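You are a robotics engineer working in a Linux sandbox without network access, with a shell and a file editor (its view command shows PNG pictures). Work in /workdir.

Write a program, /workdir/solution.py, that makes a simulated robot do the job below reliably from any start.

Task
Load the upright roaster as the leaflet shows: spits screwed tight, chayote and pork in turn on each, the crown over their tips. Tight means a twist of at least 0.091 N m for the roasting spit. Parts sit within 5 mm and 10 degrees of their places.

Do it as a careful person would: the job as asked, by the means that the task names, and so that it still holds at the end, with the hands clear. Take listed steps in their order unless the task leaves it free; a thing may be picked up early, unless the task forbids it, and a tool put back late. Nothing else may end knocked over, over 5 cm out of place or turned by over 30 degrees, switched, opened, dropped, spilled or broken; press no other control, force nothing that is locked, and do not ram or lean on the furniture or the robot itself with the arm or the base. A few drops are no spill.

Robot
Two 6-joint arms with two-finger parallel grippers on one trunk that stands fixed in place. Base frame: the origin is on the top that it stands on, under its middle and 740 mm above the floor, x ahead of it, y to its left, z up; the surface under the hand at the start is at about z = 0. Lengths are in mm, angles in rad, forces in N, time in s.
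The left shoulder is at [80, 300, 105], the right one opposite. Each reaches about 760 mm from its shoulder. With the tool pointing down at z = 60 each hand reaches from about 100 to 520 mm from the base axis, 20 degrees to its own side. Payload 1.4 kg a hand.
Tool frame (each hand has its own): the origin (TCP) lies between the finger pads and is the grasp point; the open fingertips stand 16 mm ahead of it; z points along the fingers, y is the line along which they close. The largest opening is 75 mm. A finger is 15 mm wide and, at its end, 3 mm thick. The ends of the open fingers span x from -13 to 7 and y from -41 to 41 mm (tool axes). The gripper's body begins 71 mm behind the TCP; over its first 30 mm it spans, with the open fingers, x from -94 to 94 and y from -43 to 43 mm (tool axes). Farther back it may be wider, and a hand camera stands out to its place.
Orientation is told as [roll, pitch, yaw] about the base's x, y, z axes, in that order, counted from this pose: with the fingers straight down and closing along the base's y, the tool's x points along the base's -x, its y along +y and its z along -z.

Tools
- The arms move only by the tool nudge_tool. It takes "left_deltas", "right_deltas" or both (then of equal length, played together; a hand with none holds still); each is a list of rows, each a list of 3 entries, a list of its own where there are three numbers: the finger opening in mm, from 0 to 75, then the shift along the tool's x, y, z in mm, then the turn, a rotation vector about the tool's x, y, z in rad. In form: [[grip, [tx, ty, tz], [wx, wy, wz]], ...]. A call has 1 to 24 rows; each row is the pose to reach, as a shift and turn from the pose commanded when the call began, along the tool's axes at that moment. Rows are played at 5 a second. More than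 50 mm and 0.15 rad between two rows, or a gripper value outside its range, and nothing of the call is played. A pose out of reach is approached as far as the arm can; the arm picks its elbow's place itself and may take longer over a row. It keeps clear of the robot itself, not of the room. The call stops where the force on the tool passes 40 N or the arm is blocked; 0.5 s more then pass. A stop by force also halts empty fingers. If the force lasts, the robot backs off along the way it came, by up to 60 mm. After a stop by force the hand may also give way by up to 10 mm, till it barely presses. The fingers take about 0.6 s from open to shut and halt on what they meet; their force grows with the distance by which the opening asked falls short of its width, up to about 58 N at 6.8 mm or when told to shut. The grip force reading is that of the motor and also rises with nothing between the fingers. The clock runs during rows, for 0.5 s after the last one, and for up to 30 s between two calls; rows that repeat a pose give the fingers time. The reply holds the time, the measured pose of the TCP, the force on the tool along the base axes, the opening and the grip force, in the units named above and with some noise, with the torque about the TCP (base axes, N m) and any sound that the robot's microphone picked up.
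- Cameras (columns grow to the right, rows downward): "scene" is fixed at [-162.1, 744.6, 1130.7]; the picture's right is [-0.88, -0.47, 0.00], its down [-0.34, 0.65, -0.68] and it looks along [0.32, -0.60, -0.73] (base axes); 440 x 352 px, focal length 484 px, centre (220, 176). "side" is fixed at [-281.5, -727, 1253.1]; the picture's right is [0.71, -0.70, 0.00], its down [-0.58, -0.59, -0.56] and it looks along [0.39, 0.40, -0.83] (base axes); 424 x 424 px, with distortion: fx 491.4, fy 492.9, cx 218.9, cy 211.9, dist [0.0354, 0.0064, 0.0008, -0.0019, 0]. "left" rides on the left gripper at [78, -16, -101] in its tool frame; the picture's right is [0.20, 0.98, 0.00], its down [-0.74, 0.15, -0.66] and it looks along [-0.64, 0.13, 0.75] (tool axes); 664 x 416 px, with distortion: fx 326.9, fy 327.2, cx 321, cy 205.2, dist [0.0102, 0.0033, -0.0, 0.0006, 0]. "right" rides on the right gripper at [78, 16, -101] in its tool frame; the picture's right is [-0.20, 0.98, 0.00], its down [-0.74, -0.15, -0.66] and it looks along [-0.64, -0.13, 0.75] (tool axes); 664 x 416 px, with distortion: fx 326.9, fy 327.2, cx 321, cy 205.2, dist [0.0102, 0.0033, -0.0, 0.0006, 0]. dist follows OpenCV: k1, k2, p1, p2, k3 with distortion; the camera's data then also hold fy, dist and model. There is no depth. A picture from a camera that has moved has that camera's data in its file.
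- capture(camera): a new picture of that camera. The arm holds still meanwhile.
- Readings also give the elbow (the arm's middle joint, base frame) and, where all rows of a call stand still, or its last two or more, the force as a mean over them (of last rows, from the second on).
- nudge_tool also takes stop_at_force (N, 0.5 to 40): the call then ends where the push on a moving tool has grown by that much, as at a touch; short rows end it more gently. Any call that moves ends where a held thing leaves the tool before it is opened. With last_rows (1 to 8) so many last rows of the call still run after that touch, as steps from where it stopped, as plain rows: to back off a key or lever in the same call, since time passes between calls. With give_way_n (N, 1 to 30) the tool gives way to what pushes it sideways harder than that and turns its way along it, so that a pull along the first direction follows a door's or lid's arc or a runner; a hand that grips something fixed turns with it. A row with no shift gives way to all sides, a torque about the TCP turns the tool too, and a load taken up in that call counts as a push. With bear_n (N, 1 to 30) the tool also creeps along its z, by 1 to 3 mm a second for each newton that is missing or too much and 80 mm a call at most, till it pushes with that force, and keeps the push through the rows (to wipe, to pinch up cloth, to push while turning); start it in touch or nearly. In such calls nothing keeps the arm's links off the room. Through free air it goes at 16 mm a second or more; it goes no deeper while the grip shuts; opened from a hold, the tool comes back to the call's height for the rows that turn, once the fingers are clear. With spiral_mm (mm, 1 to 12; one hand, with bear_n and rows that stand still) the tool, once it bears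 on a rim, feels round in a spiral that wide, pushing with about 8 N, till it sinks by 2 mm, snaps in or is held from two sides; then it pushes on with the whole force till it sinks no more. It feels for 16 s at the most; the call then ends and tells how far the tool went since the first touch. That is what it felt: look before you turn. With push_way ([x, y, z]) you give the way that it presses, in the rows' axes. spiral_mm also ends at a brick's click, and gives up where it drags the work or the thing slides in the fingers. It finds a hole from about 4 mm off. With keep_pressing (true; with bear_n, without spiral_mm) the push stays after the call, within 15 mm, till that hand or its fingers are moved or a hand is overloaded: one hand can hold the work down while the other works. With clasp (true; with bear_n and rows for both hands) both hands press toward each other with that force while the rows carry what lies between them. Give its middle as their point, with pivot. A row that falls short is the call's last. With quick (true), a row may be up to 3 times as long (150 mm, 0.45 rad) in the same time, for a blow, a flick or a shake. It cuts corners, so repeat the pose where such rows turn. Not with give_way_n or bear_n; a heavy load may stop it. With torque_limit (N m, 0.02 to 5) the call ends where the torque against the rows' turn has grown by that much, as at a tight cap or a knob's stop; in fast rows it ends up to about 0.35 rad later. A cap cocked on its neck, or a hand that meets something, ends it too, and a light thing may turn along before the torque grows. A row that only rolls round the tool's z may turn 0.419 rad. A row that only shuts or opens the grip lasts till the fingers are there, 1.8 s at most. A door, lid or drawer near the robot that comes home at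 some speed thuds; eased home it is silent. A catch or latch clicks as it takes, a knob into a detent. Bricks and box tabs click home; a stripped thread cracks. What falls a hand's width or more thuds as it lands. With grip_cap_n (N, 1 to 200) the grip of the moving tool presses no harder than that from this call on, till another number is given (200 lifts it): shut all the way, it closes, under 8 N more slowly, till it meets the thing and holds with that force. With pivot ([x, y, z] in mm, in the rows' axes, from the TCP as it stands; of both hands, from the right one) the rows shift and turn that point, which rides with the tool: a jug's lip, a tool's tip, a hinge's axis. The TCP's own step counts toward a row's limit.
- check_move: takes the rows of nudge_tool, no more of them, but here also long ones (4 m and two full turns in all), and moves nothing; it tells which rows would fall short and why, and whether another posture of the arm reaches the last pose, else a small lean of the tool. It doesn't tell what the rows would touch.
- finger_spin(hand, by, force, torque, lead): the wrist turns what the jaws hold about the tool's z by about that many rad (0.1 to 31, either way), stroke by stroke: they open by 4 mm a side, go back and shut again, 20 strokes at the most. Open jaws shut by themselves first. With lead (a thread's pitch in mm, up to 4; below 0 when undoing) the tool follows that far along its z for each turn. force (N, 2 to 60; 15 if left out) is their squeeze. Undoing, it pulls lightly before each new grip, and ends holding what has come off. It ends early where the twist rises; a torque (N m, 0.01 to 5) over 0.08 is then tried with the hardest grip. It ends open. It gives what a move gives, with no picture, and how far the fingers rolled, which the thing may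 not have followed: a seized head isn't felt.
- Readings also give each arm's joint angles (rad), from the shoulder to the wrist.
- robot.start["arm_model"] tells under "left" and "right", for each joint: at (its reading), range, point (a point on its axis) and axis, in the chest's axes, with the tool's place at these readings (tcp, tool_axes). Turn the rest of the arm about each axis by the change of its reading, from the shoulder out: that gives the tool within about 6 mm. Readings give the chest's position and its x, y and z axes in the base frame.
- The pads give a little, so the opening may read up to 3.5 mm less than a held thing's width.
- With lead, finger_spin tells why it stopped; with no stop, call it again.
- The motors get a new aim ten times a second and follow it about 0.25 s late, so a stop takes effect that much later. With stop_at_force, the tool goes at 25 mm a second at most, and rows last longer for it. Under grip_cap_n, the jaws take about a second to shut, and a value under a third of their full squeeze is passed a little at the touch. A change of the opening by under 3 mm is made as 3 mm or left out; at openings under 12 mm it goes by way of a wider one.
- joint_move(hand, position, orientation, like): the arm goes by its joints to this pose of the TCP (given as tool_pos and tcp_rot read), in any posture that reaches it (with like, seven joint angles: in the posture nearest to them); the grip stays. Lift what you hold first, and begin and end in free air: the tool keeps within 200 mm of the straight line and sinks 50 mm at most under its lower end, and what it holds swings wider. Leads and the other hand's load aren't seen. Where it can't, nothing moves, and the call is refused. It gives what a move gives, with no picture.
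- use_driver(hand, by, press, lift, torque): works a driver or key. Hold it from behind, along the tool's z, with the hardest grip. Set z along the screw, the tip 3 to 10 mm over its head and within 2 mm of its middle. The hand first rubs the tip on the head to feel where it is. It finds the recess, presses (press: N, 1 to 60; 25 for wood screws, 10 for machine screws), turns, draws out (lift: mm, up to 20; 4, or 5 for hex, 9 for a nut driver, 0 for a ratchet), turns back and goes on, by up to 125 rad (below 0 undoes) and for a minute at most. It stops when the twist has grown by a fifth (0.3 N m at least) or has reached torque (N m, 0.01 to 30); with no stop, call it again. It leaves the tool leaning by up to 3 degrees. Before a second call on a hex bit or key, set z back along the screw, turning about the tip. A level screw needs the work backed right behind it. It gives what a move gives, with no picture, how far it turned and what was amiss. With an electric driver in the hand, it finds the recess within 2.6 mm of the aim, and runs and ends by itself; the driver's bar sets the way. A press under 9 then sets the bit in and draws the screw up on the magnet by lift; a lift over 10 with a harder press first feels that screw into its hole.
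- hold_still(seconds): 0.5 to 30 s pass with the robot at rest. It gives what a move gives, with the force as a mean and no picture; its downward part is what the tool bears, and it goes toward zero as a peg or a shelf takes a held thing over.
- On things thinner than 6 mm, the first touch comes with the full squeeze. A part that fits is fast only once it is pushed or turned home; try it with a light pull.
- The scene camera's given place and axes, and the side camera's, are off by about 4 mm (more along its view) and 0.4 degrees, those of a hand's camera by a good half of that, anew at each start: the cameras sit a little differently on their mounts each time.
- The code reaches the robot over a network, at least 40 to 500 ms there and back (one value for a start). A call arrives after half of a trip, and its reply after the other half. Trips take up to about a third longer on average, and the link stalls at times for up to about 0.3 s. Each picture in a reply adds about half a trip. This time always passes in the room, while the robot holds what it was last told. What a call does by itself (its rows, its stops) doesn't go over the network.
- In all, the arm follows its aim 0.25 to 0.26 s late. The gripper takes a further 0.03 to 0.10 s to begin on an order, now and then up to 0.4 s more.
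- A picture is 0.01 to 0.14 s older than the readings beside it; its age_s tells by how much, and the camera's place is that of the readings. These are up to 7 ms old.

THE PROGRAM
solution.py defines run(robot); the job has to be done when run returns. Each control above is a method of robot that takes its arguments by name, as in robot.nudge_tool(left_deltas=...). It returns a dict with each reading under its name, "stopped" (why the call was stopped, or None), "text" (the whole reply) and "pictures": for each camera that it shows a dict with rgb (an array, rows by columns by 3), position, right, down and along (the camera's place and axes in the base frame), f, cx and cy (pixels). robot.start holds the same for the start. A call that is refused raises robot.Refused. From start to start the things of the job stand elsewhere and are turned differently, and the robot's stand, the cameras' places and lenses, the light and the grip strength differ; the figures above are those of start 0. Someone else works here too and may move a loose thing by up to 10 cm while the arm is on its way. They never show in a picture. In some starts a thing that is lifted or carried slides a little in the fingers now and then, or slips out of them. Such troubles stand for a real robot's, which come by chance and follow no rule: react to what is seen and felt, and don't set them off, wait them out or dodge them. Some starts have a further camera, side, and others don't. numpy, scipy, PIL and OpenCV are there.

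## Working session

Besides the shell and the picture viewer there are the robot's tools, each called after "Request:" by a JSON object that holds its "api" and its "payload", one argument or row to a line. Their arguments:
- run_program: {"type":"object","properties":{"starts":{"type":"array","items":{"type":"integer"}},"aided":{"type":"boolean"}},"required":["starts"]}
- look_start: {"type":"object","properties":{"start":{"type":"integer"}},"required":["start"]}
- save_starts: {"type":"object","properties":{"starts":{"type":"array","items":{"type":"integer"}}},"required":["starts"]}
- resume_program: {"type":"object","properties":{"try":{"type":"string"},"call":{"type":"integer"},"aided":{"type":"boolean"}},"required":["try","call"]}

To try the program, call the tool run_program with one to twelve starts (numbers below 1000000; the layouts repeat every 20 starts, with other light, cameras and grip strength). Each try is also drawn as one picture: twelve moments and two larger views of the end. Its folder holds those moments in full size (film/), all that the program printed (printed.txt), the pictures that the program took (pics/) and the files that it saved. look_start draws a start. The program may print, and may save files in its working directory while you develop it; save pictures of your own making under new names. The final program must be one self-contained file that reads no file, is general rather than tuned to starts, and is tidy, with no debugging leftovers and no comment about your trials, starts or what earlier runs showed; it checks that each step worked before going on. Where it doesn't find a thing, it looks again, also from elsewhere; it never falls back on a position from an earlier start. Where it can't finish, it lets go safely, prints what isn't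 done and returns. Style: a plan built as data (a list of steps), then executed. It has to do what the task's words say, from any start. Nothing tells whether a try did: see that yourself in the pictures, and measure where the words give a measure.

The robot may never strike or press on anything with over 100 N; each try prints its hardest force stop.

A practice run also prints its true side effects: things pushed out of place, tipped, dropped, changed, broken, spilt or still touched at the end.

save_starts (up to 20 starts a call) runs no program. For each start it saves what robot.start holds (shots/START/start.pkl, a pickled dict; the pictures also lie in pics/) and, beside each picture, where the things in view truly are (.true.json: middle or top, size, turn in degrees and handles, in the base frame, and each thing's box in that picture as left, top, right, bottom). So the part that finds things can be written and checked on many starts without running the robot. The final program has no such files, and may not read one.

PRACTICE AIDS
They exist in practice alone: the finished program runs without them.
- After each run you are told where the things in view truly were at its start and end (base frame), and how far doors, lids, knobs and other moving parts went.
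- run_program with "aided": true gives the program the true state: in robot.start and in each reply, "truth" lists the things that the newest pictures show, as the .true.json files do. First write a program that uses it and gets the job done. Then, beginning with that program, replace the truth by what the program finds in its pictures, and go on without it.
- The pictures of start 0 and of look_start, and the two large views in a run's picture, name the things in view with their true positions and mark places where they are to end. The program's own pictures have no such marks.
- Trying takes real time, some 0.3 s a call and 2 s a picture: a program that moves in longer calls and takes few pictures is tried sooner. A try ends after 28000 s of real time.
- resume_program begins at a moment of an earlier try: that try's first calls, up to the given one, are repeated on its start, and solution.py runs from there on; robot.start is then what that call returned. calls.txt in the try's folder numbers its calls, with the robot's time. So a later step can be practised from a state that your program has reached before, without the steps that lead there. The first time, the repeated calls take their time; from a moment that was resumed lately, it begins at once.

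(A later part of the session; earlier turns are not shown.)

View /workdir/v/b.png

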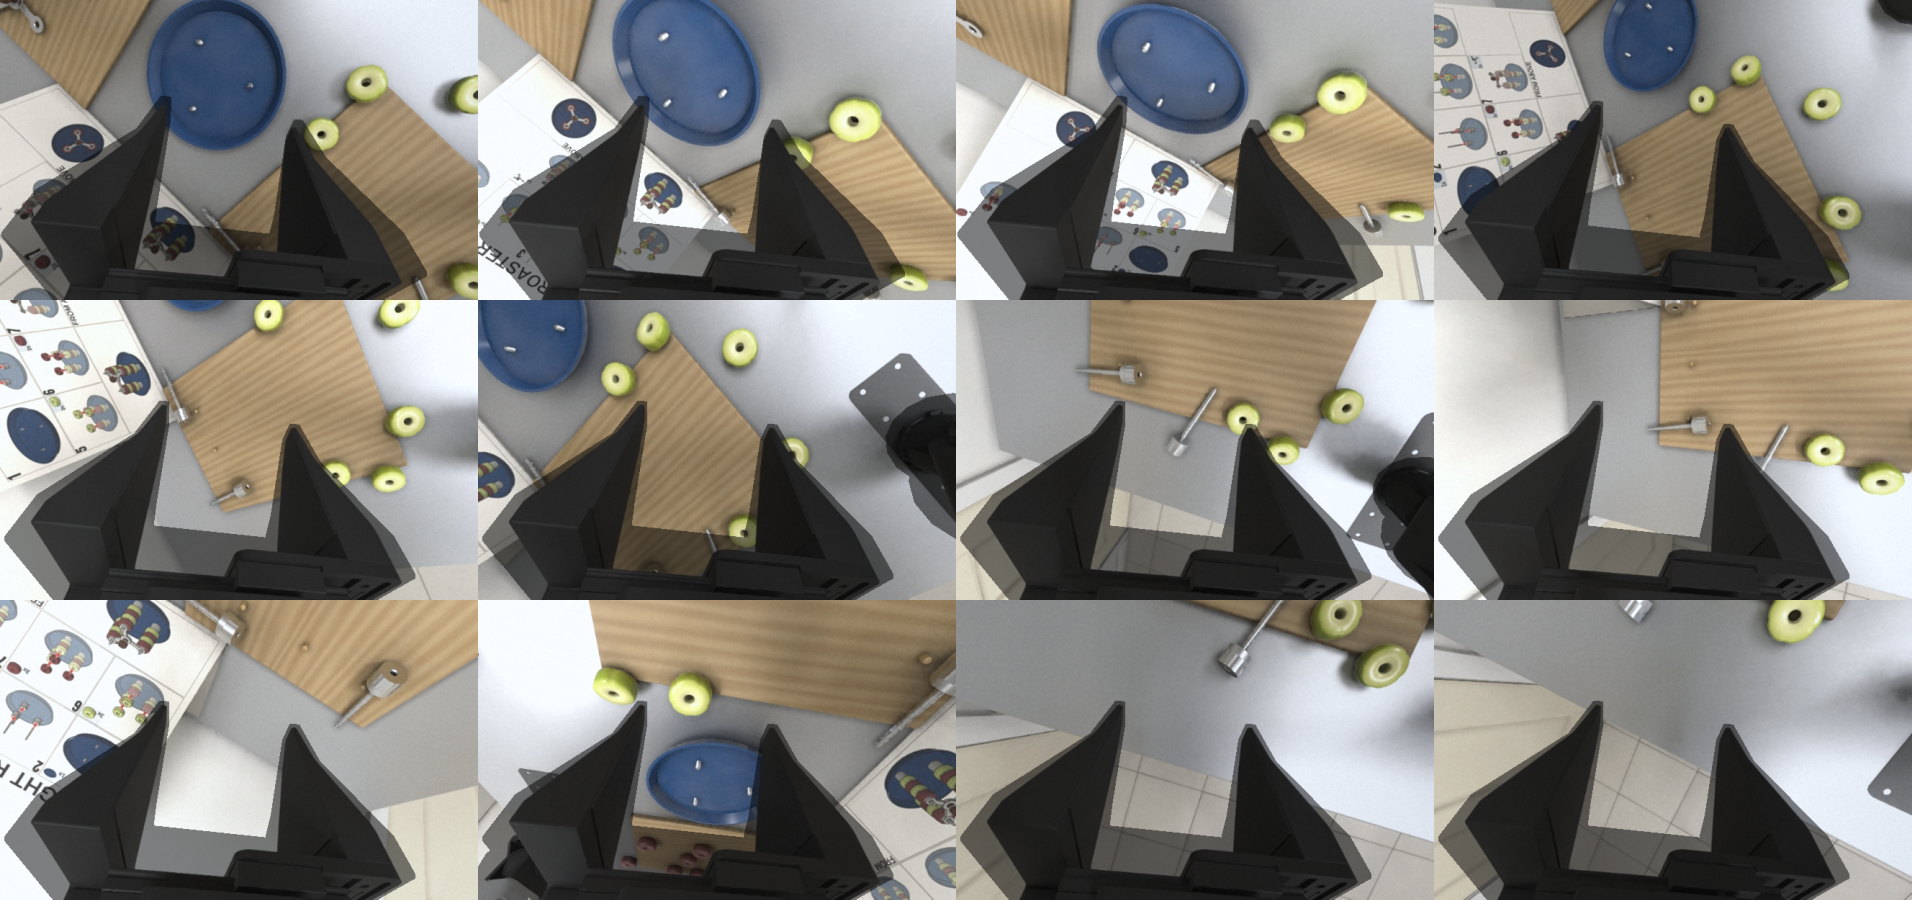

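View /workdir/v/a.png

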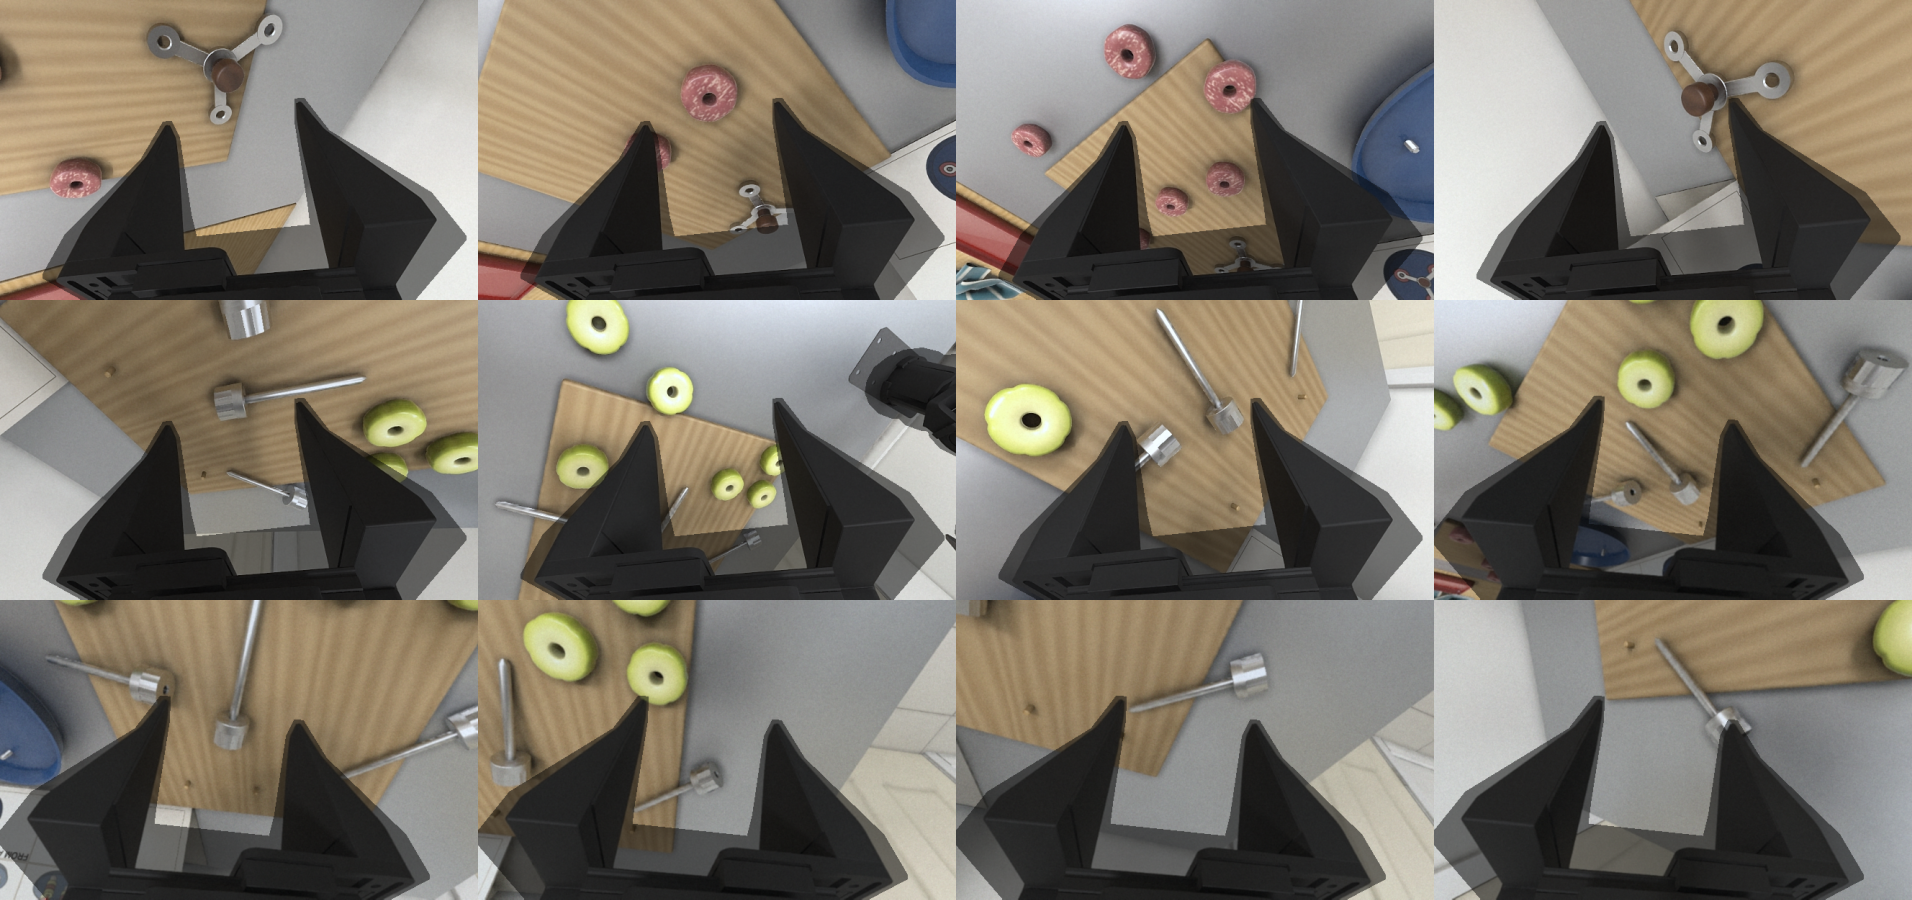

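Request:
{"api": "run_program", "payload": {
  "starts": [21,22,23,24,25,26,27,28,29],
  "aided": true
}}

```text
start 21: the program ran to its end; ended at 119 s after 75 calls; force stops 0; side effects: none; picture: runs/025_start21/film.png
truly, at the start (base frame, mm): roaster foot middle [349.0, 18.0, 11.0], turned -90.0 degrees; chayote round middle [244.0, 179.0, 19.0], turned -91.0 degrees; pork round middle [156.0, -415.0, 9.0], turned 172.0 degrees; chayote round middle [324.0, 380.0, 19.0], turned -90.0 degrees; pork round middle [424.0, -383.0, 19.0], turned -67.0 degrees; chayote round middle [176.0, 211.0, 9.0], turned -95.0 degrees; pork round middle [229.0, -174.0, 19.0], turned -92.0 degrees; chayote round middle [160.0, 401.0, 9.0], turned 60.0 degrees; pork round middle [329.0, -309.0, 19.0], turned 8.0 degrees; chayote round middle [275.0, 297.0, 19.0], turned -115.0 degrees; pork round middle [217.0, -361.0, 19.0], turned -7.0 degrees; chayote round middle [170.0, 300.0, 9.0], turned -70.0 degrees; pork round middle [324.0, -370.0, 19.0], turned -90.0 degrees; roaster crown middle [455.0, -240.0, 25.0], turned -96.0 degrees; roasting spit middle [457.0, 370.0, 20.0], turned 71.0 degrees; roasting spit middle [387.0, 405.0, 20.0], turned 49.0 degrees
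truly, at the end (base frame, mm): roaster foot middle [349.0, 18.0, 11.0], turned -90.0 degrees; chayote round middle [244.0, 179.0, 19.0], turned -91.0 degrees; pork round middle [156.0, -415.0, 9.0], turned 172.0 degrees; chayote round middle [324.0, 380.0, 19.0], turned -90.0 degrees; pork round middle [424.0, -383.0, 19.0], turned -67.0 degrees; chayote round middle [176.0, 211.0, 9.0], turned -95.0 degrees; pork round middle [229.0, -174.0, 19.0], turned -92.0 degrees; chayote round middle [160.0, 401.0, 9.0], turned 60.0 degrees; pork round middle [329.0, -309.0, 19.0], turned 8.0 degrees; chayote round middle [275.0, 297.0, 19.0], turned -115.0 degrees; pork round middle [217.0, -361.0, 19.0], turned -7.0 degrees; chayote round middle [170.0, 300.0, 9.0], turned -70.0 degrees; pork round middle [324.0, -370.0, 19.0], turned -90.0 degrees; roaster crown middle [455.0, -240.0, 25.0], turned -96.0 degrees; roasting spit middle [457.0, 370.0, 20.0], turned 71.0 degrees; roasting spit middle [387.0, 405.0, 20.0], turned 49.0 degrees
foot [335.64   7.73   0.  ] [349.0, 18.0, 11.0]
left (0.5895566498094431, 10) [ 0.06  0.25  0.14  4.08 -1.62  2.07] [350.55  16.49   0.  ]
Traceback (most recent call last):
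  File "/workdir/exp.py", line 19, in run
    try: f(rb)
         ~^^^^
  File "solution.py", line 10, in run
    print(arm.name,S.calibrate(arm),(arm.nominal.at-arm.chain.at)/DEG,S.room.foot.centre)
                   ~~~~~~~~~~~^^^^^
  File "/workdir/lib.py", line 859, in calibrate
    views = [self.look_from(arm, q) for q in tour(spread_out(pool, 10), arm.q)]
             ~~~~~~~~~~~~~~^^^^^^^^
  File "/workdir/lib.py", line 833, in look_from
    self.room.travel(arm, q)
    ~~~~~~~~~~~~~~~~^^^^^^^^
  File "/workdir/lib.py", line 738, in travel
    ended = arm.follow(self.route(arm, goal, but) + [goal] * 2)
                       ~~~~~~~~~~^^^^^^^^^^^^^^^^
  File "/workdir/lib.py", line 733, in route
    raise Trouble(f"no clear way for the {arm.name} hand")
lib.Trouble: no clear way for the right hand

start 22: the program ran to its end; ended at 193 s after 119 calls; force stops 0; side effects: none; picture: runs/025_start22/film.png
truly, at the start (base frame, mm): roaster foot middle [387.0, 46.0, 11.0], turned -176.0 degrees; chayote round middle [238.0, 475.0, 19.0], turned -25.0 degrees; pork round middle [199.0, -327.0, 19.0], turned 166.0 degrees; chayote round middle [253.0, 351.0, 19.0], turned 149.0 degrees; pork round middle [324.0, -160.0, 19.0], turned -90.0 degrees; chayote round middle [165.0, 412.0, 9.0], turned 106.0 degrees; pork round middle [158.0, -207.0, 9.0], turned -154.0 degrees; chayote round middle [258.0, 273.0, 19.0], turned 103.0 degrees; pork round middle [393.0, -180.0, 19.0], turned -105.0 degrees; chayote round middle [180.0, 194.0, 9.0], turned 2.0 degrees; pork round middle [291.0, -361.0, 19.0], turned -172.0 degrees; chayote round middle [188.0, 258.0, 15.0], turned 63.0 degrees; pork round middle [355.0, -312.0, 19.0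], turned 37.0 degrees; roaster crown middle [509.0, -249.0, 25.0], turned -135.0 degrees; roasting spit middle [340.0, 481.0, 15.0], turned 128.0 degrees; roasting spit middle [371.0, 336.0, 20.0], turned 81.0 degrees
truly, at the end (base frame, mm): roaster foot middle [387.0, 46.0, 11.0], turned -176.0 degrees; chayote round middle [238.0, 475.0, 19.0], turned -25.0 degrees; pork round middle [199.0, -327.0, 19.0], turned 166.0 degrees; chayote round middle [253.0, 351.0, 19.0], turned 149.0 degrees; pork round middle [324.0, -160.0, 19.0], turned -90.0 degrees; chayote round middle [165.0, 412.0, 9.0], turned 106.0 degrees; pork round middle [158.0, -207.0, 9.0], turned -154.0 degrees; chayote round middle [258.0, 273.0, 19.0], turned 103.0 degrees; pork round middle [393.0, -180.0, 19.0], turned -105.0 degrees; chayote round middle [180.0, 194.0, 9.0], turned 2.0 degrees; pork round middle [291.0, -361.0, 19.0], turned -172.0 degrees; chayote round middle [188.0, 258.0, 15.0], turned 63.0 degrees; pork round middle [355.0, -312.0, 19.0], turned 37.0 degrees; roaster crown middle [509.0, -249.0, 25.0], turned -135.0 degrees; roasting spit middle [340.0, 481.0, 15.0], turned 128.0 degrees; roasting spit middle [371.0, 336.0, 20.0], turned 81.0 degrees
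foot [400.06  35.16   0.  ] [387.0, 46.0, 11.0]
left (0.5226509764773515, 10) [ 0.01  0.43 -0.47 -0.33 -0.68 -2.23] [388.54  44.76   0.  ]
right (0.574715541448162, 10) [-0.33  0.54  0.01 -1.44 -1.14  3.18] [388.54  44.76   0.  ]
44 12 16 t 193.1

start 23: the program ran to its end; ended at 210 s after 120 calls; force stops 0; side effects: none; picture: runs/025_start23/film.png
truly, at the start (base frame, mm): roaster foot middle [335.0, -100.0, 11.0], turned -91.0 degrees; chayote round middle [281.0, 340.0, 15.0], turned 161.0 degrees; pork round middle [236.0, -377.0, 19.0], turned 75.0 degrees; chayote round middle [174.0, 118.0, 9.0], turned 90.0 degrees; pork round middle [324.0, -310.0, 19.0], turned -90.0 degrees; chayote round middle [239.0, 171.0, 19.0], turned -77.0 degrees; pork round middle [248.0, -499.0, 19.0], turned 140.0 degrees; chayote round middle [260.0, 96.0, 19.0], turned 17.0 degrees; pork round middle [324.0, -390.0, 19.0], turned -90.0 degrees; chayote round middle [156.0, 202.0, 9.0], turned -59.0 degrees; pork round middle [172.0, -520.0, 9.0], turned 13.0 degrees; chayote round middle [322.0, 184.0, 19.0], turned 8.0 degrees; pork round middle [388.0, -469.0, 19.0], turned 28.0 degrees; roaster crown middle [438.0, -346.0, 25.0], turned -59.0 degrees; roasting spit middle [446.0, 181.0, 20.0], turned 83.0 degrees; roasting spit middle [357.0, 309.0, 20.0], turned 93.0 degrees
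truly, at the end (base frame, mm): roaster foot middle [335.0, -100.0, 11.0], turned -91.0 degrees; chayote round middle [281.0, 340.0, 15.0], turned 161.0 degrees; pork round middle [236.0, -377.0, 19.0], turned 75.0 degrees; chayote round middle [174.0, 118.0, 9.0], turned 90.0 degrees; pork round middle [324.0, -310.0, 19.0], turned -90.0 degrees; chayote round middle [239.0, 171.0, 19.0], turned -77.0 degrees; pork round middle [248.0, -499.0, 19.0], turned 140.0 degrees; chayote round middle [260.0, 96.0, 19.0], turned 17.0 degrees; pork round middle [324.0, -390.0, 19.0], turned -90.0 degrees; chayote round middle [156.0, 202.0, 9.0], turned -59.0 degrees; pork round middle [172.0, -520.0, 9.0], turned 13.0 degrees; chayote round middle [322.0, 184.0, 19.0], turned 8.0 degrees; pork round middle [388.0, -469.0, 19.0], turned 28.0 degrees; roaster crown middle [438.0, -346.0, 25.0], turned -59.0 degrees; roasting spit middle [446.0, 181.0, 20.0], turned 83.0 degrees; roasting spit middle [357.0, 309.0, 20.0], turned 93.0 degrees
foot [ 342.16 -100.34    0.  ] [335.0, -100.0, 11.0]
right (0.560565480684068, 10) [-0.1   0.35 -0.15 -1.87  1.28 -1.82] [337.41 -97.43   0.  ]
left (0.5022036164475944, 10) [0.6  0.17 0.38 0.53 0.69 1.24] [337.41 -97.43   0.  ]
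43 12 16 t 210.0

start 24: the program ran to its end; ended at 25 s after 15 calls; force stops 0; side effects: none; picture: runs/025_start24/film.png
truly, at the start (base frame, mm): roaster foot middle [344.0, 55.0, 11.0], turned -90.0 degrees; chayote round middle [244.0, 430.0, 19.0], turned -90.0 degrees; pork round middle [262.0, -122.0, 19.0], turned -23.0 degrees; chayote round middle [307.0, 433.0, 19.0], turned 28.0 degrees; pork round middle [324.0, -160.0, 19.0], turned -90.0 degrees; chayote round middle [167.0, 191.0, 9.0], turned -58.0 degrees; pork round middle [189.0, -156.0, 15.0], turned -58.0 degrees; chayote round middle [148.0, 299.0, 9.0], turned -25.0 degrees; pork round middle [324.0, -240.0, 19.0], turned -90.0 degrees; chayote round middle [176.0, 460.0, 9.0], turned -155.0 degrees; pork round middle [184.0, -256.0, 14.0], turned -8.0 degrees; chayote round middle [256.0, 235.0, 19.0], turned -130.0 degrees; pork round middle [390.0, -333.0, 19.0], turned -123.0 degrees; roaster crown middle [422.0, -167.0, 25.0], turned -96.0 degrees; roasting spit middle [533.0, 296.0, 17.0], turned -1.0 degrees; roasting spit middle [400.0, 367.0, 20.0], turned 2.0 degrees
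truly, at the end (base frame, mm): roaster foot middle [344.0, 55.0, 11.0], turned -90.0 degrees; chayote round middle [244.0, 430.0, 19.0], turned -90.0 degrees; pork round middle [262.0, -122.0, 19.0], turned -23.0 degrees; chayote round middle [307.0, 433.0, 19.0], turned 28.0 degrees; pork round middle [324.0, -160.0, 19.0], turned -90.0 degrees; chayote round middle [167.0, 191.0, 9.0], turned -58.0 degrees; pork round middle [189.0, -156.0, 15.0], turned -58.0 degrees; chayote round middle [148.0, 299.0, 9.0], turned -25.0 degrees; pork round middle [324.0, -240.0, 19.0], turned -90.0 degrees; chayote round middle [176.0, 460.0, 9.0], turned -155.0 degrees; pork round middle [184.0, -256.0, 14.0], turned -8.0 degrees; chayote round middle [256.0, 235.0, 19.0], turned -130.0 degrees; pork round middle [390.0, -333.0, 19.0], turned -123.0 degrees; roaster crown middle [422.0, -167.0, 25.0], turned -96.0 degrees; roasting spit middle [533.0, 296.0, 17.0], turned -1.0 degrees; roasting spit middle [400.0, 367.0, 20.0], turned 2.0 degrees
foot [349.38  33.4    0.  ] [344.0, 55.0, 11.0]
Traceback (most recent call last):
  File "/workdir/exp.py", line 19, in run
    try: f(rb)
         ~^^^^
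  File "solution.py", line 10, in run
    print(arm.name,S.calibrate(arm),(arm.nominal.at-arm.chain.at)/DEG,S.room.foot.centre)
                   ~~~~~~~~~~~^^^^^
  File "/workdir/lib.py", line 859, in calibrate
    views = [self.look_from(arm, q) for q in tour(spread_out(pool, 10), arm.q)]
             ~~~~~~~~~~~~~~^^^^^^^^
  File "/workdir/lib.py", line 833, in look_from
    self.room.travel(arm, q)
    ~~~~~~~~~~~~~~~~^^^^^^^^
  File "/workdir/lib.py", line 738, in travel
    ended = arm.follow(self.route(arm, goal, but) + [goal] * 2)
                       ~~~~~~~~~~^^^^^^^^^^^^^^^^
  File "/workdir/lib.py", line 733, in route
    raise Trouble(f"no clear way for the {arm.name} hand")
lib.Trouble: no clear way for the left hand

start 25: the program ran to its end; ended at 266 s after 129 calls; force stops 0; side effects: none; picture: runs/025_start25/film.png
truly, at the start (base frame, mm): roaster foot middle [344.0, -45.0, 11.0], turned -90.0 degrees; chayote round middle [306.0, 239.0, 19.0], turned -34.0 degrees; pork round middle [151.0, -244.0, 9.0], turned 165.0 degrees; chayote round middle [303.0, 359.0, 19.0], turned 160.0 degrees; pork round middle [324.0, -260.0, 19.0], turned -90.0 degrees; chayote round middle [206.0, 257.0, 19.0], turned 180.0 degrees; pork round middle [277.0, -200.0, 19.0], turned 110.0 degrees; chayote round middle [182.0, 340.0, 14.0], turned -111.0 degrees; pork round middle [324.0, -340.0, 19.0], turned -90.0 degrees; chayote round middle [172.0, 123.0, 9.0], turned -156.0 degrees; pork round middle [176.0, -388.0, 9.0], turned -41.0 degrees; chayote round middle [280.0, 92.0, 16.0], turned -65.0 degrees; pork round middle [324.0, -420.0, 19.0], turned -90.0 degrees; roaster crown middle [443.0, -387.0, 25.0], turned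 -18.0 degrees; roasting spit middle [540.0, 341.0, 15.0], turned -17.0 degrees; roasting spit middle [395.0, 205.0, 20.0], turned 171.0 degrees
truly, at the end (base frame, mm): roaster foot middle [344.0, -45.0, 11.0], turned -90.0 degrees; chayote round middle [306.0, 239.0, 19.0], turned -34.0 degrees; pork round middle [151.0, -244.0, 9.0], turned 165.0 degrees; chayote round middle [303.0, 359.0, 19.0], turned 160.0 degrees; pork round middle [324.0, -260.0, 19.0], turned -90.0 degrees; chayote round middle [206.0, 257.0, 19.0], turned 180.0 degrees; pork round middle [277.0, -200.0, 19.0], turned 110.0 degrees; chayote round middle [182.0, 340.0, 14.0], turned -111.0 degrees; pork round middle [324.0, -340.0, 19.0], turned -90.0 degrees; chayote round middle [172.0, 123.0, 9.0], turned -156.0 degrees; pork round middle [176.0, -388.0, 9.0], turned -41.0 degrees; pork round middle [324.0, -420.0, 19.0], turned -90.0 degrees; roaster crown middle [443.0, -387.0, 25.0], turned -18.0 degrees; roasting spit middle [540.0, 341.0, 15.0], turned -17.0 degrees; roasting spit middle [395.0, 205.0, 20.0], turned 171.0 degrees; roasting spit middle [473.0, 56.0, 10.0], turned 18.0 degrees
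foot [377.62 -85.88   0.  ] [344.0, -45.0, 11.0]
right (0.5198282089993245, 10) [-0.07  0.05 -0.27 -1.66 -0.71 -0.51] [344.49 -44.58   0.  ]
left (0.5157956369173338, 10) [-0.6   0.53  0.56  0.28 -2.89  0.72] [344.49 -44.58   0.  ]
45 16 17 t 265.8

start 26: the program ran to its end; ended at 116 s after 67 calls; force stops 0; side effects: none; picture: runs/025_start26/film.png
truly, at the start (base frame, mm): roaster foot middle [338.0, -52.0, 11.0], turned -97.0 degrees; chayote round middle [200.0, 290.0, 19.0], turned -126.0 degrees; pork round middle [215.0, -201.0, 19.0], turned 14.0 degrees; chayote round middle [294.0, 342.0, 19.0], turned -75.0 degrees; pork round middle [429.0, -414.0, 19.0], turned -152.0 degrees; chayote round middle [167.0, 367.0, 9.0], turned -176.0 degrees; pork round middle [169.0, -469.0, 9.0], turned 144.0 degrees; chayote round middle [258.0, 129.0, 19.0], turned -2.0 degrees; pork round middle [324.0, -340.0, 19.0], turned -90.0 degrees; chayote round middle [230.0, 215.0, 19.0], turned 83.0 degrees; pork round middle [168.0, -369.0, 9.0], turned 74.0 degrees; chayote round middle [161.0, 153.0, 9.0], turned -42.0 degrees; pork round middle [324.0, -420.0, 19.0], turned -90.0 degrees; roaster crown middle [460.0, -287.0, 25.0], turned -92.0 degrees; roasting spit middle [376.0, 231.0, 20.0], turned 90.0 degrees; roasting spit middle [417.0, 298.0, 20.0], turned 92.0 degrees
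truly, at the end (base frame, mm): roaster foot middle [338.0, -52.0, 11.0], turned -97.0 degrees; chayote round middle [200.0, 290.0, 19.0], turned -126.0 degrees; pork round middle [215.0, -201.0, 19.0], turned 14.0 degrees; chayote round middle [294.0, 342.0, 19.0], turned -75.0 degrees; pork round middle [429.0, -414.0, 19.0], turned -152.0 degrees; chayote round middle [167.0, 367.0, 9.0], turned -176.0 degrees; pork round middle [169.0, -469.0, 9.0], turned 144.0 degrees; chayote round middle [258.0, 129.0, 19.0], turned -2.0 degrees; pork round middle [324.0, -340.0, 19.0], turned -90.0 degrees; chayote round middle [230.0, 215.0, 19.0], turned 83.0 degrees; pork round middle [168.0, -369.0, 9.0], turned 74.0 degrees; chayote round middle [161.0, 153.0, 9.0], turned -42.0 degrees; pork round middle [324.0, -420.0, 19.0], turned -90.0 degrees; roaster crown middle [460.0, -287.0, 25.0], turned -92.0 degrees; roasting spit middle [376.0, 231.0, 20.0], turned 90.0 degrees; roasting spit middle [417.0, 298.0, 20.0], turned 92.0 degrees
foot [338.68 -37.88   0.  ] [338.0, -52.0, 11.0]
right (0.5393742085524328, 10) [-0.08  0.17 -0.35  0.2   0.37 -0.97] [340.72 -49.68   0.  ]
Traceback (most recent call last):
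  File "/workdir/exp.py", line 19, in run
    try: f(rb)
         ~^^^^
  File "solution.py", line 10, in run
    print(arm.name,S.calibrate(arm),(arm.nominal.at-arm.chain.at)/DEG,S.room.foot.centre)
                   ~~~~~~~~~~~^^^^^
  File "/workdir/lib.py", line 859, in calibrate
    views = [self.look_from(arm, q) for q in tour(spread_out(pool, 10), arm.q)]
             ~~~~~~~~~~~~~~^^^^^^^^
  File "/workdir/lib.py", line 833, in look_from
    self.room.travel(arm, q)
    ~~~~~~~~~~~~~~~~^^^^^^^^
  File "/workdir/lib.py", line 738, in travel
    ended = arm.follow(self.route(arm, goal, but) + [goal] * 2)
                       ~~~~~~~~~~^^^^^^^^^^^^^^^^
  File "/workdir/lib.py", line 733, in route
    raise Trouble(f"no clear way for the {arm.name} hand")
lib.Trouble: no clear way for the left hand

start 27: the program ran to its end; ended at 214 s after 117 calls; force stops 0; side effects: none; picture: runs/025_start27/film.png
truly, at the start (base frame, mm): roaster foot middle [361.0, -103.0, 11.0], turned 94.0 degrees; chayote round middle [298.0, 275.0, 19.0], turned 117.0 degrees; pork round middle [176.0, -309.0, 9.0], turned 135.0 degrees; chayote round middle [155.0, 183.0, 9.0], turned -135.0 degrees; pork round middle [394.0, -496.0, 19.0], turned -81.0 degrees; chayote round middle [165.0, 65.0, 9.0], turned -6.0 degrees; pork round middle [186.0, -401.0, 15.0], turned -144.0 degrees; chayote round middle [237.0, 99.0, 19.0], turned 84.0 degrees; pork round middle [324.0, -390.0, 19.0], turned -90.0 degrees; chayote round middle [225.0, 198.0, 19.0], turned -162.0 degrees; pork round middle [224.0, -488.0, 19.0], turned -2.0 degrees; chayote round middle [310.0, 107.0, 19.0], turned 167.0 degrees; pork round middle [331.0, -500.0, 19.0], turned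 11.0 degrees; roaster crown middle [492.0, -394.0, 25.0], turned -10.0 degrees; roasting spit middle [519.0, 246.0, 17.0], turned 3.0 degrees; roasting spit middle [475.0, 142.0, 20.0], turned 169.0 degrees
truly, at the end (base frame, mm): roaster foot middle [361.0, -103.0, 11.0], turned 94.0 degrees; chayote round middle [298.0, 275.0, 19.0], turned 117.0 degrees; pork round middle [176.0, -309.0, 9.0], turned 135.0 degrees; chayote round middle [155.0, 183.0, 9.0], turned -135.0 degrees; pork round middle [394.0, -496.0, 19.0], turned -81.0 degrees; chayote round middle [165.0, 65.0, 9.0], turned -6.0 degrees; chayote round middle [237.0, 99.0, 19.0], turned 84.0 degrees; pork round middle [324.0, -390.0, 19.0], turned -90.0 degrees; chayote round middle [225.0, 198.0, 19.0], turned -162.0 degrees; pork round middle [224.0, -488.0, 19.0], turned -2.0 degrees; chayote round middle [310.0, 107.0, 19.0], turned 167.0 degrees; pork round middle [331.0, -500.0, 19.0], turned 11.0 degrees; roaster crown middle [492.0, -394.0, 25.0], turned -10.0 degrees; roasting spit middle [519.0, 246.0, 17.0], turned 3.0 degrees; roasting spit middle [475.0, 142.0, 20.0], turned 169.0 degrees; roasting spit middle [437.0, 46.0, 14.0], turned -120.0 degrees
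foot [357.21 -90.73   0.  ] [361.0, -103.0, 11.0]
right (0.4949458770890282, 10) [ 0.03  0.14 -0.29 -0.08 -2.05 -0.6 ] [ 360.51 -102.79    0.  ]
left (0.5050690957435052, 10) [-0.17 -0.13 -0.17  1.2   2.6   2.68] [ 360.51 -102.79    0.  ]
43 12 17 t 213.7

start 28: the program did not end by itself; ended at 193 s after 116 calls; force stops 0; side effects: none; picture: runs/025_start28/film.png
truly, at the start (base frame, mm): roaster foot middle [365.0, -171.0, 11.0], turned -176.0 degrees; chayote round middle [180.0, 241.0, 14.0], turned 117.0 degrees; pork round middle [263.0, -367.0, 19.0], turned 100.0 degrees; chayote round middle [180.0, 61.0, 14.0], turned -56.0 degrees; pork round middle [326.0, -327.0, 19.0], turned -16.0 degrees; chayote round middle [320.0, 240.0, 19.0], turned -171.0 degrees; pork round middle [221.0, -503.0, 19.0], turned -123.0 degrees; chayote round middle [300.0, 74.0, 19.0], turned 125.0 degrees; pork round middle [324.0, -440.0, 19.0], turned -90.0 degrees; chayote round middle [225.0, -12.0, 15.0], turned 107.0 degrees; pork round middle [212.0, -583.0, 15.0], turned 116.0 degrees; chayote round middle [209.0, 159.0, 19.0], turned -45.0 degrees; pork round middle [419.0, -537.0, 19.0], turned -43.0 degrees; roaster crown middle [436.0, -393.0, 25.0], turned -110.0 degrees; roasting spit middle [417.0, 273.0, 16.0], turned 90.0 degrees; roasting spit middle [513.0, 112.0, 14.0], turned -55.0 degrees
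truly, at the end (base frame, mm): roaster foot middle [365.0, -171.0, 11.0], turned -176.0 degrees; chayote round middle [180.0, 241.0, 14.0], turned 117.0 degrees; pork round middle [263.0, -367.0, 19.0], turned 100.0 degrees; chayote round middle [180.0, 61.0, 14.0], turned -56.0 degrees; pork round middle [326.0, -327.0, 19.0], turned -16.0 degrees; chayote round middle [320.0, 240.0, 19.0], turned -171.0 degrees; pork round middle [221.0, -503.0, 19.0], turned -123.0 degrees; chayote round middle [300.0, 74.0, 19.0], turned 125.0 degrees; pork round middle [324.0, -440.0, 19.0], turned -90.0 degrees; chayote round middle [225.0, -12.0, 15.0], turned 107.0 degrees; pork round middle [212.0, -583.0, 15.0], turned 116.0 degrees; chayote round middle [209.0, 159.0, 19.0], turned -45.0 degrees; pork round middle [419.0, -537.0, 19.0], turned -43.0 degrees; roaster crown middle [436.0, -393.0, 25.0], turned -110.0 degrees; roasting spit middle [417.0, 273.0, 16.0], turned 90.0 degrees; roasting spit middle [513.0, 112.0, 14.0], turned -55.0 degrees
foot [ 375.5  -169.79    0.  ] [365.0, -171.0, 11.0]
right (0.5650577198417976, 10) [ 0.06  0.3  -0.45  2.21 -0.97 -0.52] [ 366.48 -170.8     0.  ]
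left (0.5559676066765664, 10) [-0.95  0.5   0.33 -0.62 -2.07  1.06] [ 366.48 -170.8     0.  ]

start 29: the program ran to its end; ended at 191 s after 118 calls; force stops 0; side effects: none; picture: runs/025_start29/film.png
truly, at the start (base frame, mm): roaster foot middle [344.0, -145.0, 11.0], turned -90.0 degrees; chayote round middle [221.0, 44.0, 19.0], turned 17.0 degrees; pork round middle [208.0, -284.0, 16.0], turned -70.0 degrees; chayote round middle [313.0, -7.0, 16.0], turned 13.0 degrees; pork round middle [353.0, -372.0, 19.0], turned -177.0 degrees; chayote round middle [301.0, 275.0, 19.0], turned -94.0 degrees; pork round middle [299.0, -433.0, 19.0], turned -98.0 degrees; chayote round middle [285.0, 119.0, 19.0], turned -127.0 degrees; pork round middle [340.0, -515.0, 19.0], turned -115.0 degrees; chayote round middle [149.0, 168.0, 9.0], turned 78.0 degrees; pork round middle [258.0, -554.0, 19.0], turned -146.0 degrees; chayote round middle [215.0, 267.0, 19.0], turned -105.0 degrees; pork round middle [432.0, -545.0, 19.0], turned 158.0 degrees; roaster crown middle [452.0, -410.0, 25.0], turned -90.0 degrees; roasting spit middle [519.0, 173.0, 18.0], turned 16.0 degrees; roasting spit middle [360.0, 347.0, 10.0], turned 144.0 degrees
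truly, at the end (base frame, mm): roaster foot middle [344.0, -145.0, 11.0], turned -90.0 degrees; chayote round middle [221.0, 44.0, 19.0], turned 17.0 degrees; pork round middle [208.0, -284.0, 16.0], turned -70.0 degrees; chayote round middle [313.0, -7.0, 16.0], turned 13.0 degrees; pork round middle [353.0, -372.0, 19.0], turned -177.0 degrees; chayote round middle [301.0, 275.0, 19.0], turned -94.0 degrees; pork round middle [299.0, -433.0, 19.0], turned -98.0 degrees; chayote round middle [285.0, 119.0, 19.0], turned -127.0 degrees; pork round middle [340.0, -515.0, 19.0], turned -115.0 degrees; chayote round middle [149.0, 168.0, 9.0], turned 78.0 degrees; pork round middle [258.0, -554.0, 19.0], turned -146.0 degrees; chayote round middle [215.0, 267.0, 19.0], turned -105.0 degrees; pork round middle [432.0, -545.0, 19.0], turned 158.0 degrees; roaster crown middle [452.0, -410.0, 25.0], turned -90.0 degrees; roasting spit middle [519.0, 173.0, 18.0], turned 16.0 degrees; roasting spit middle [360.0, 347.0, 10.0], turned 144.0 degrees
foot [ 346.83 -132.03    0.  ] [344.0, -145.0, 11.0]
right (0.6775588711868671, 10) [-0.07  0.59 -0.32  2.74 -0.59 -1.25] [ 346.43 -143.78    0.  ]
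left (0.4634104131474335, 10) [-0.22  0.69  0.08 -0.79  0.14  0.1 ] [ 346.43 -143.78    0.  ]
43 12 16 t 190.9
```

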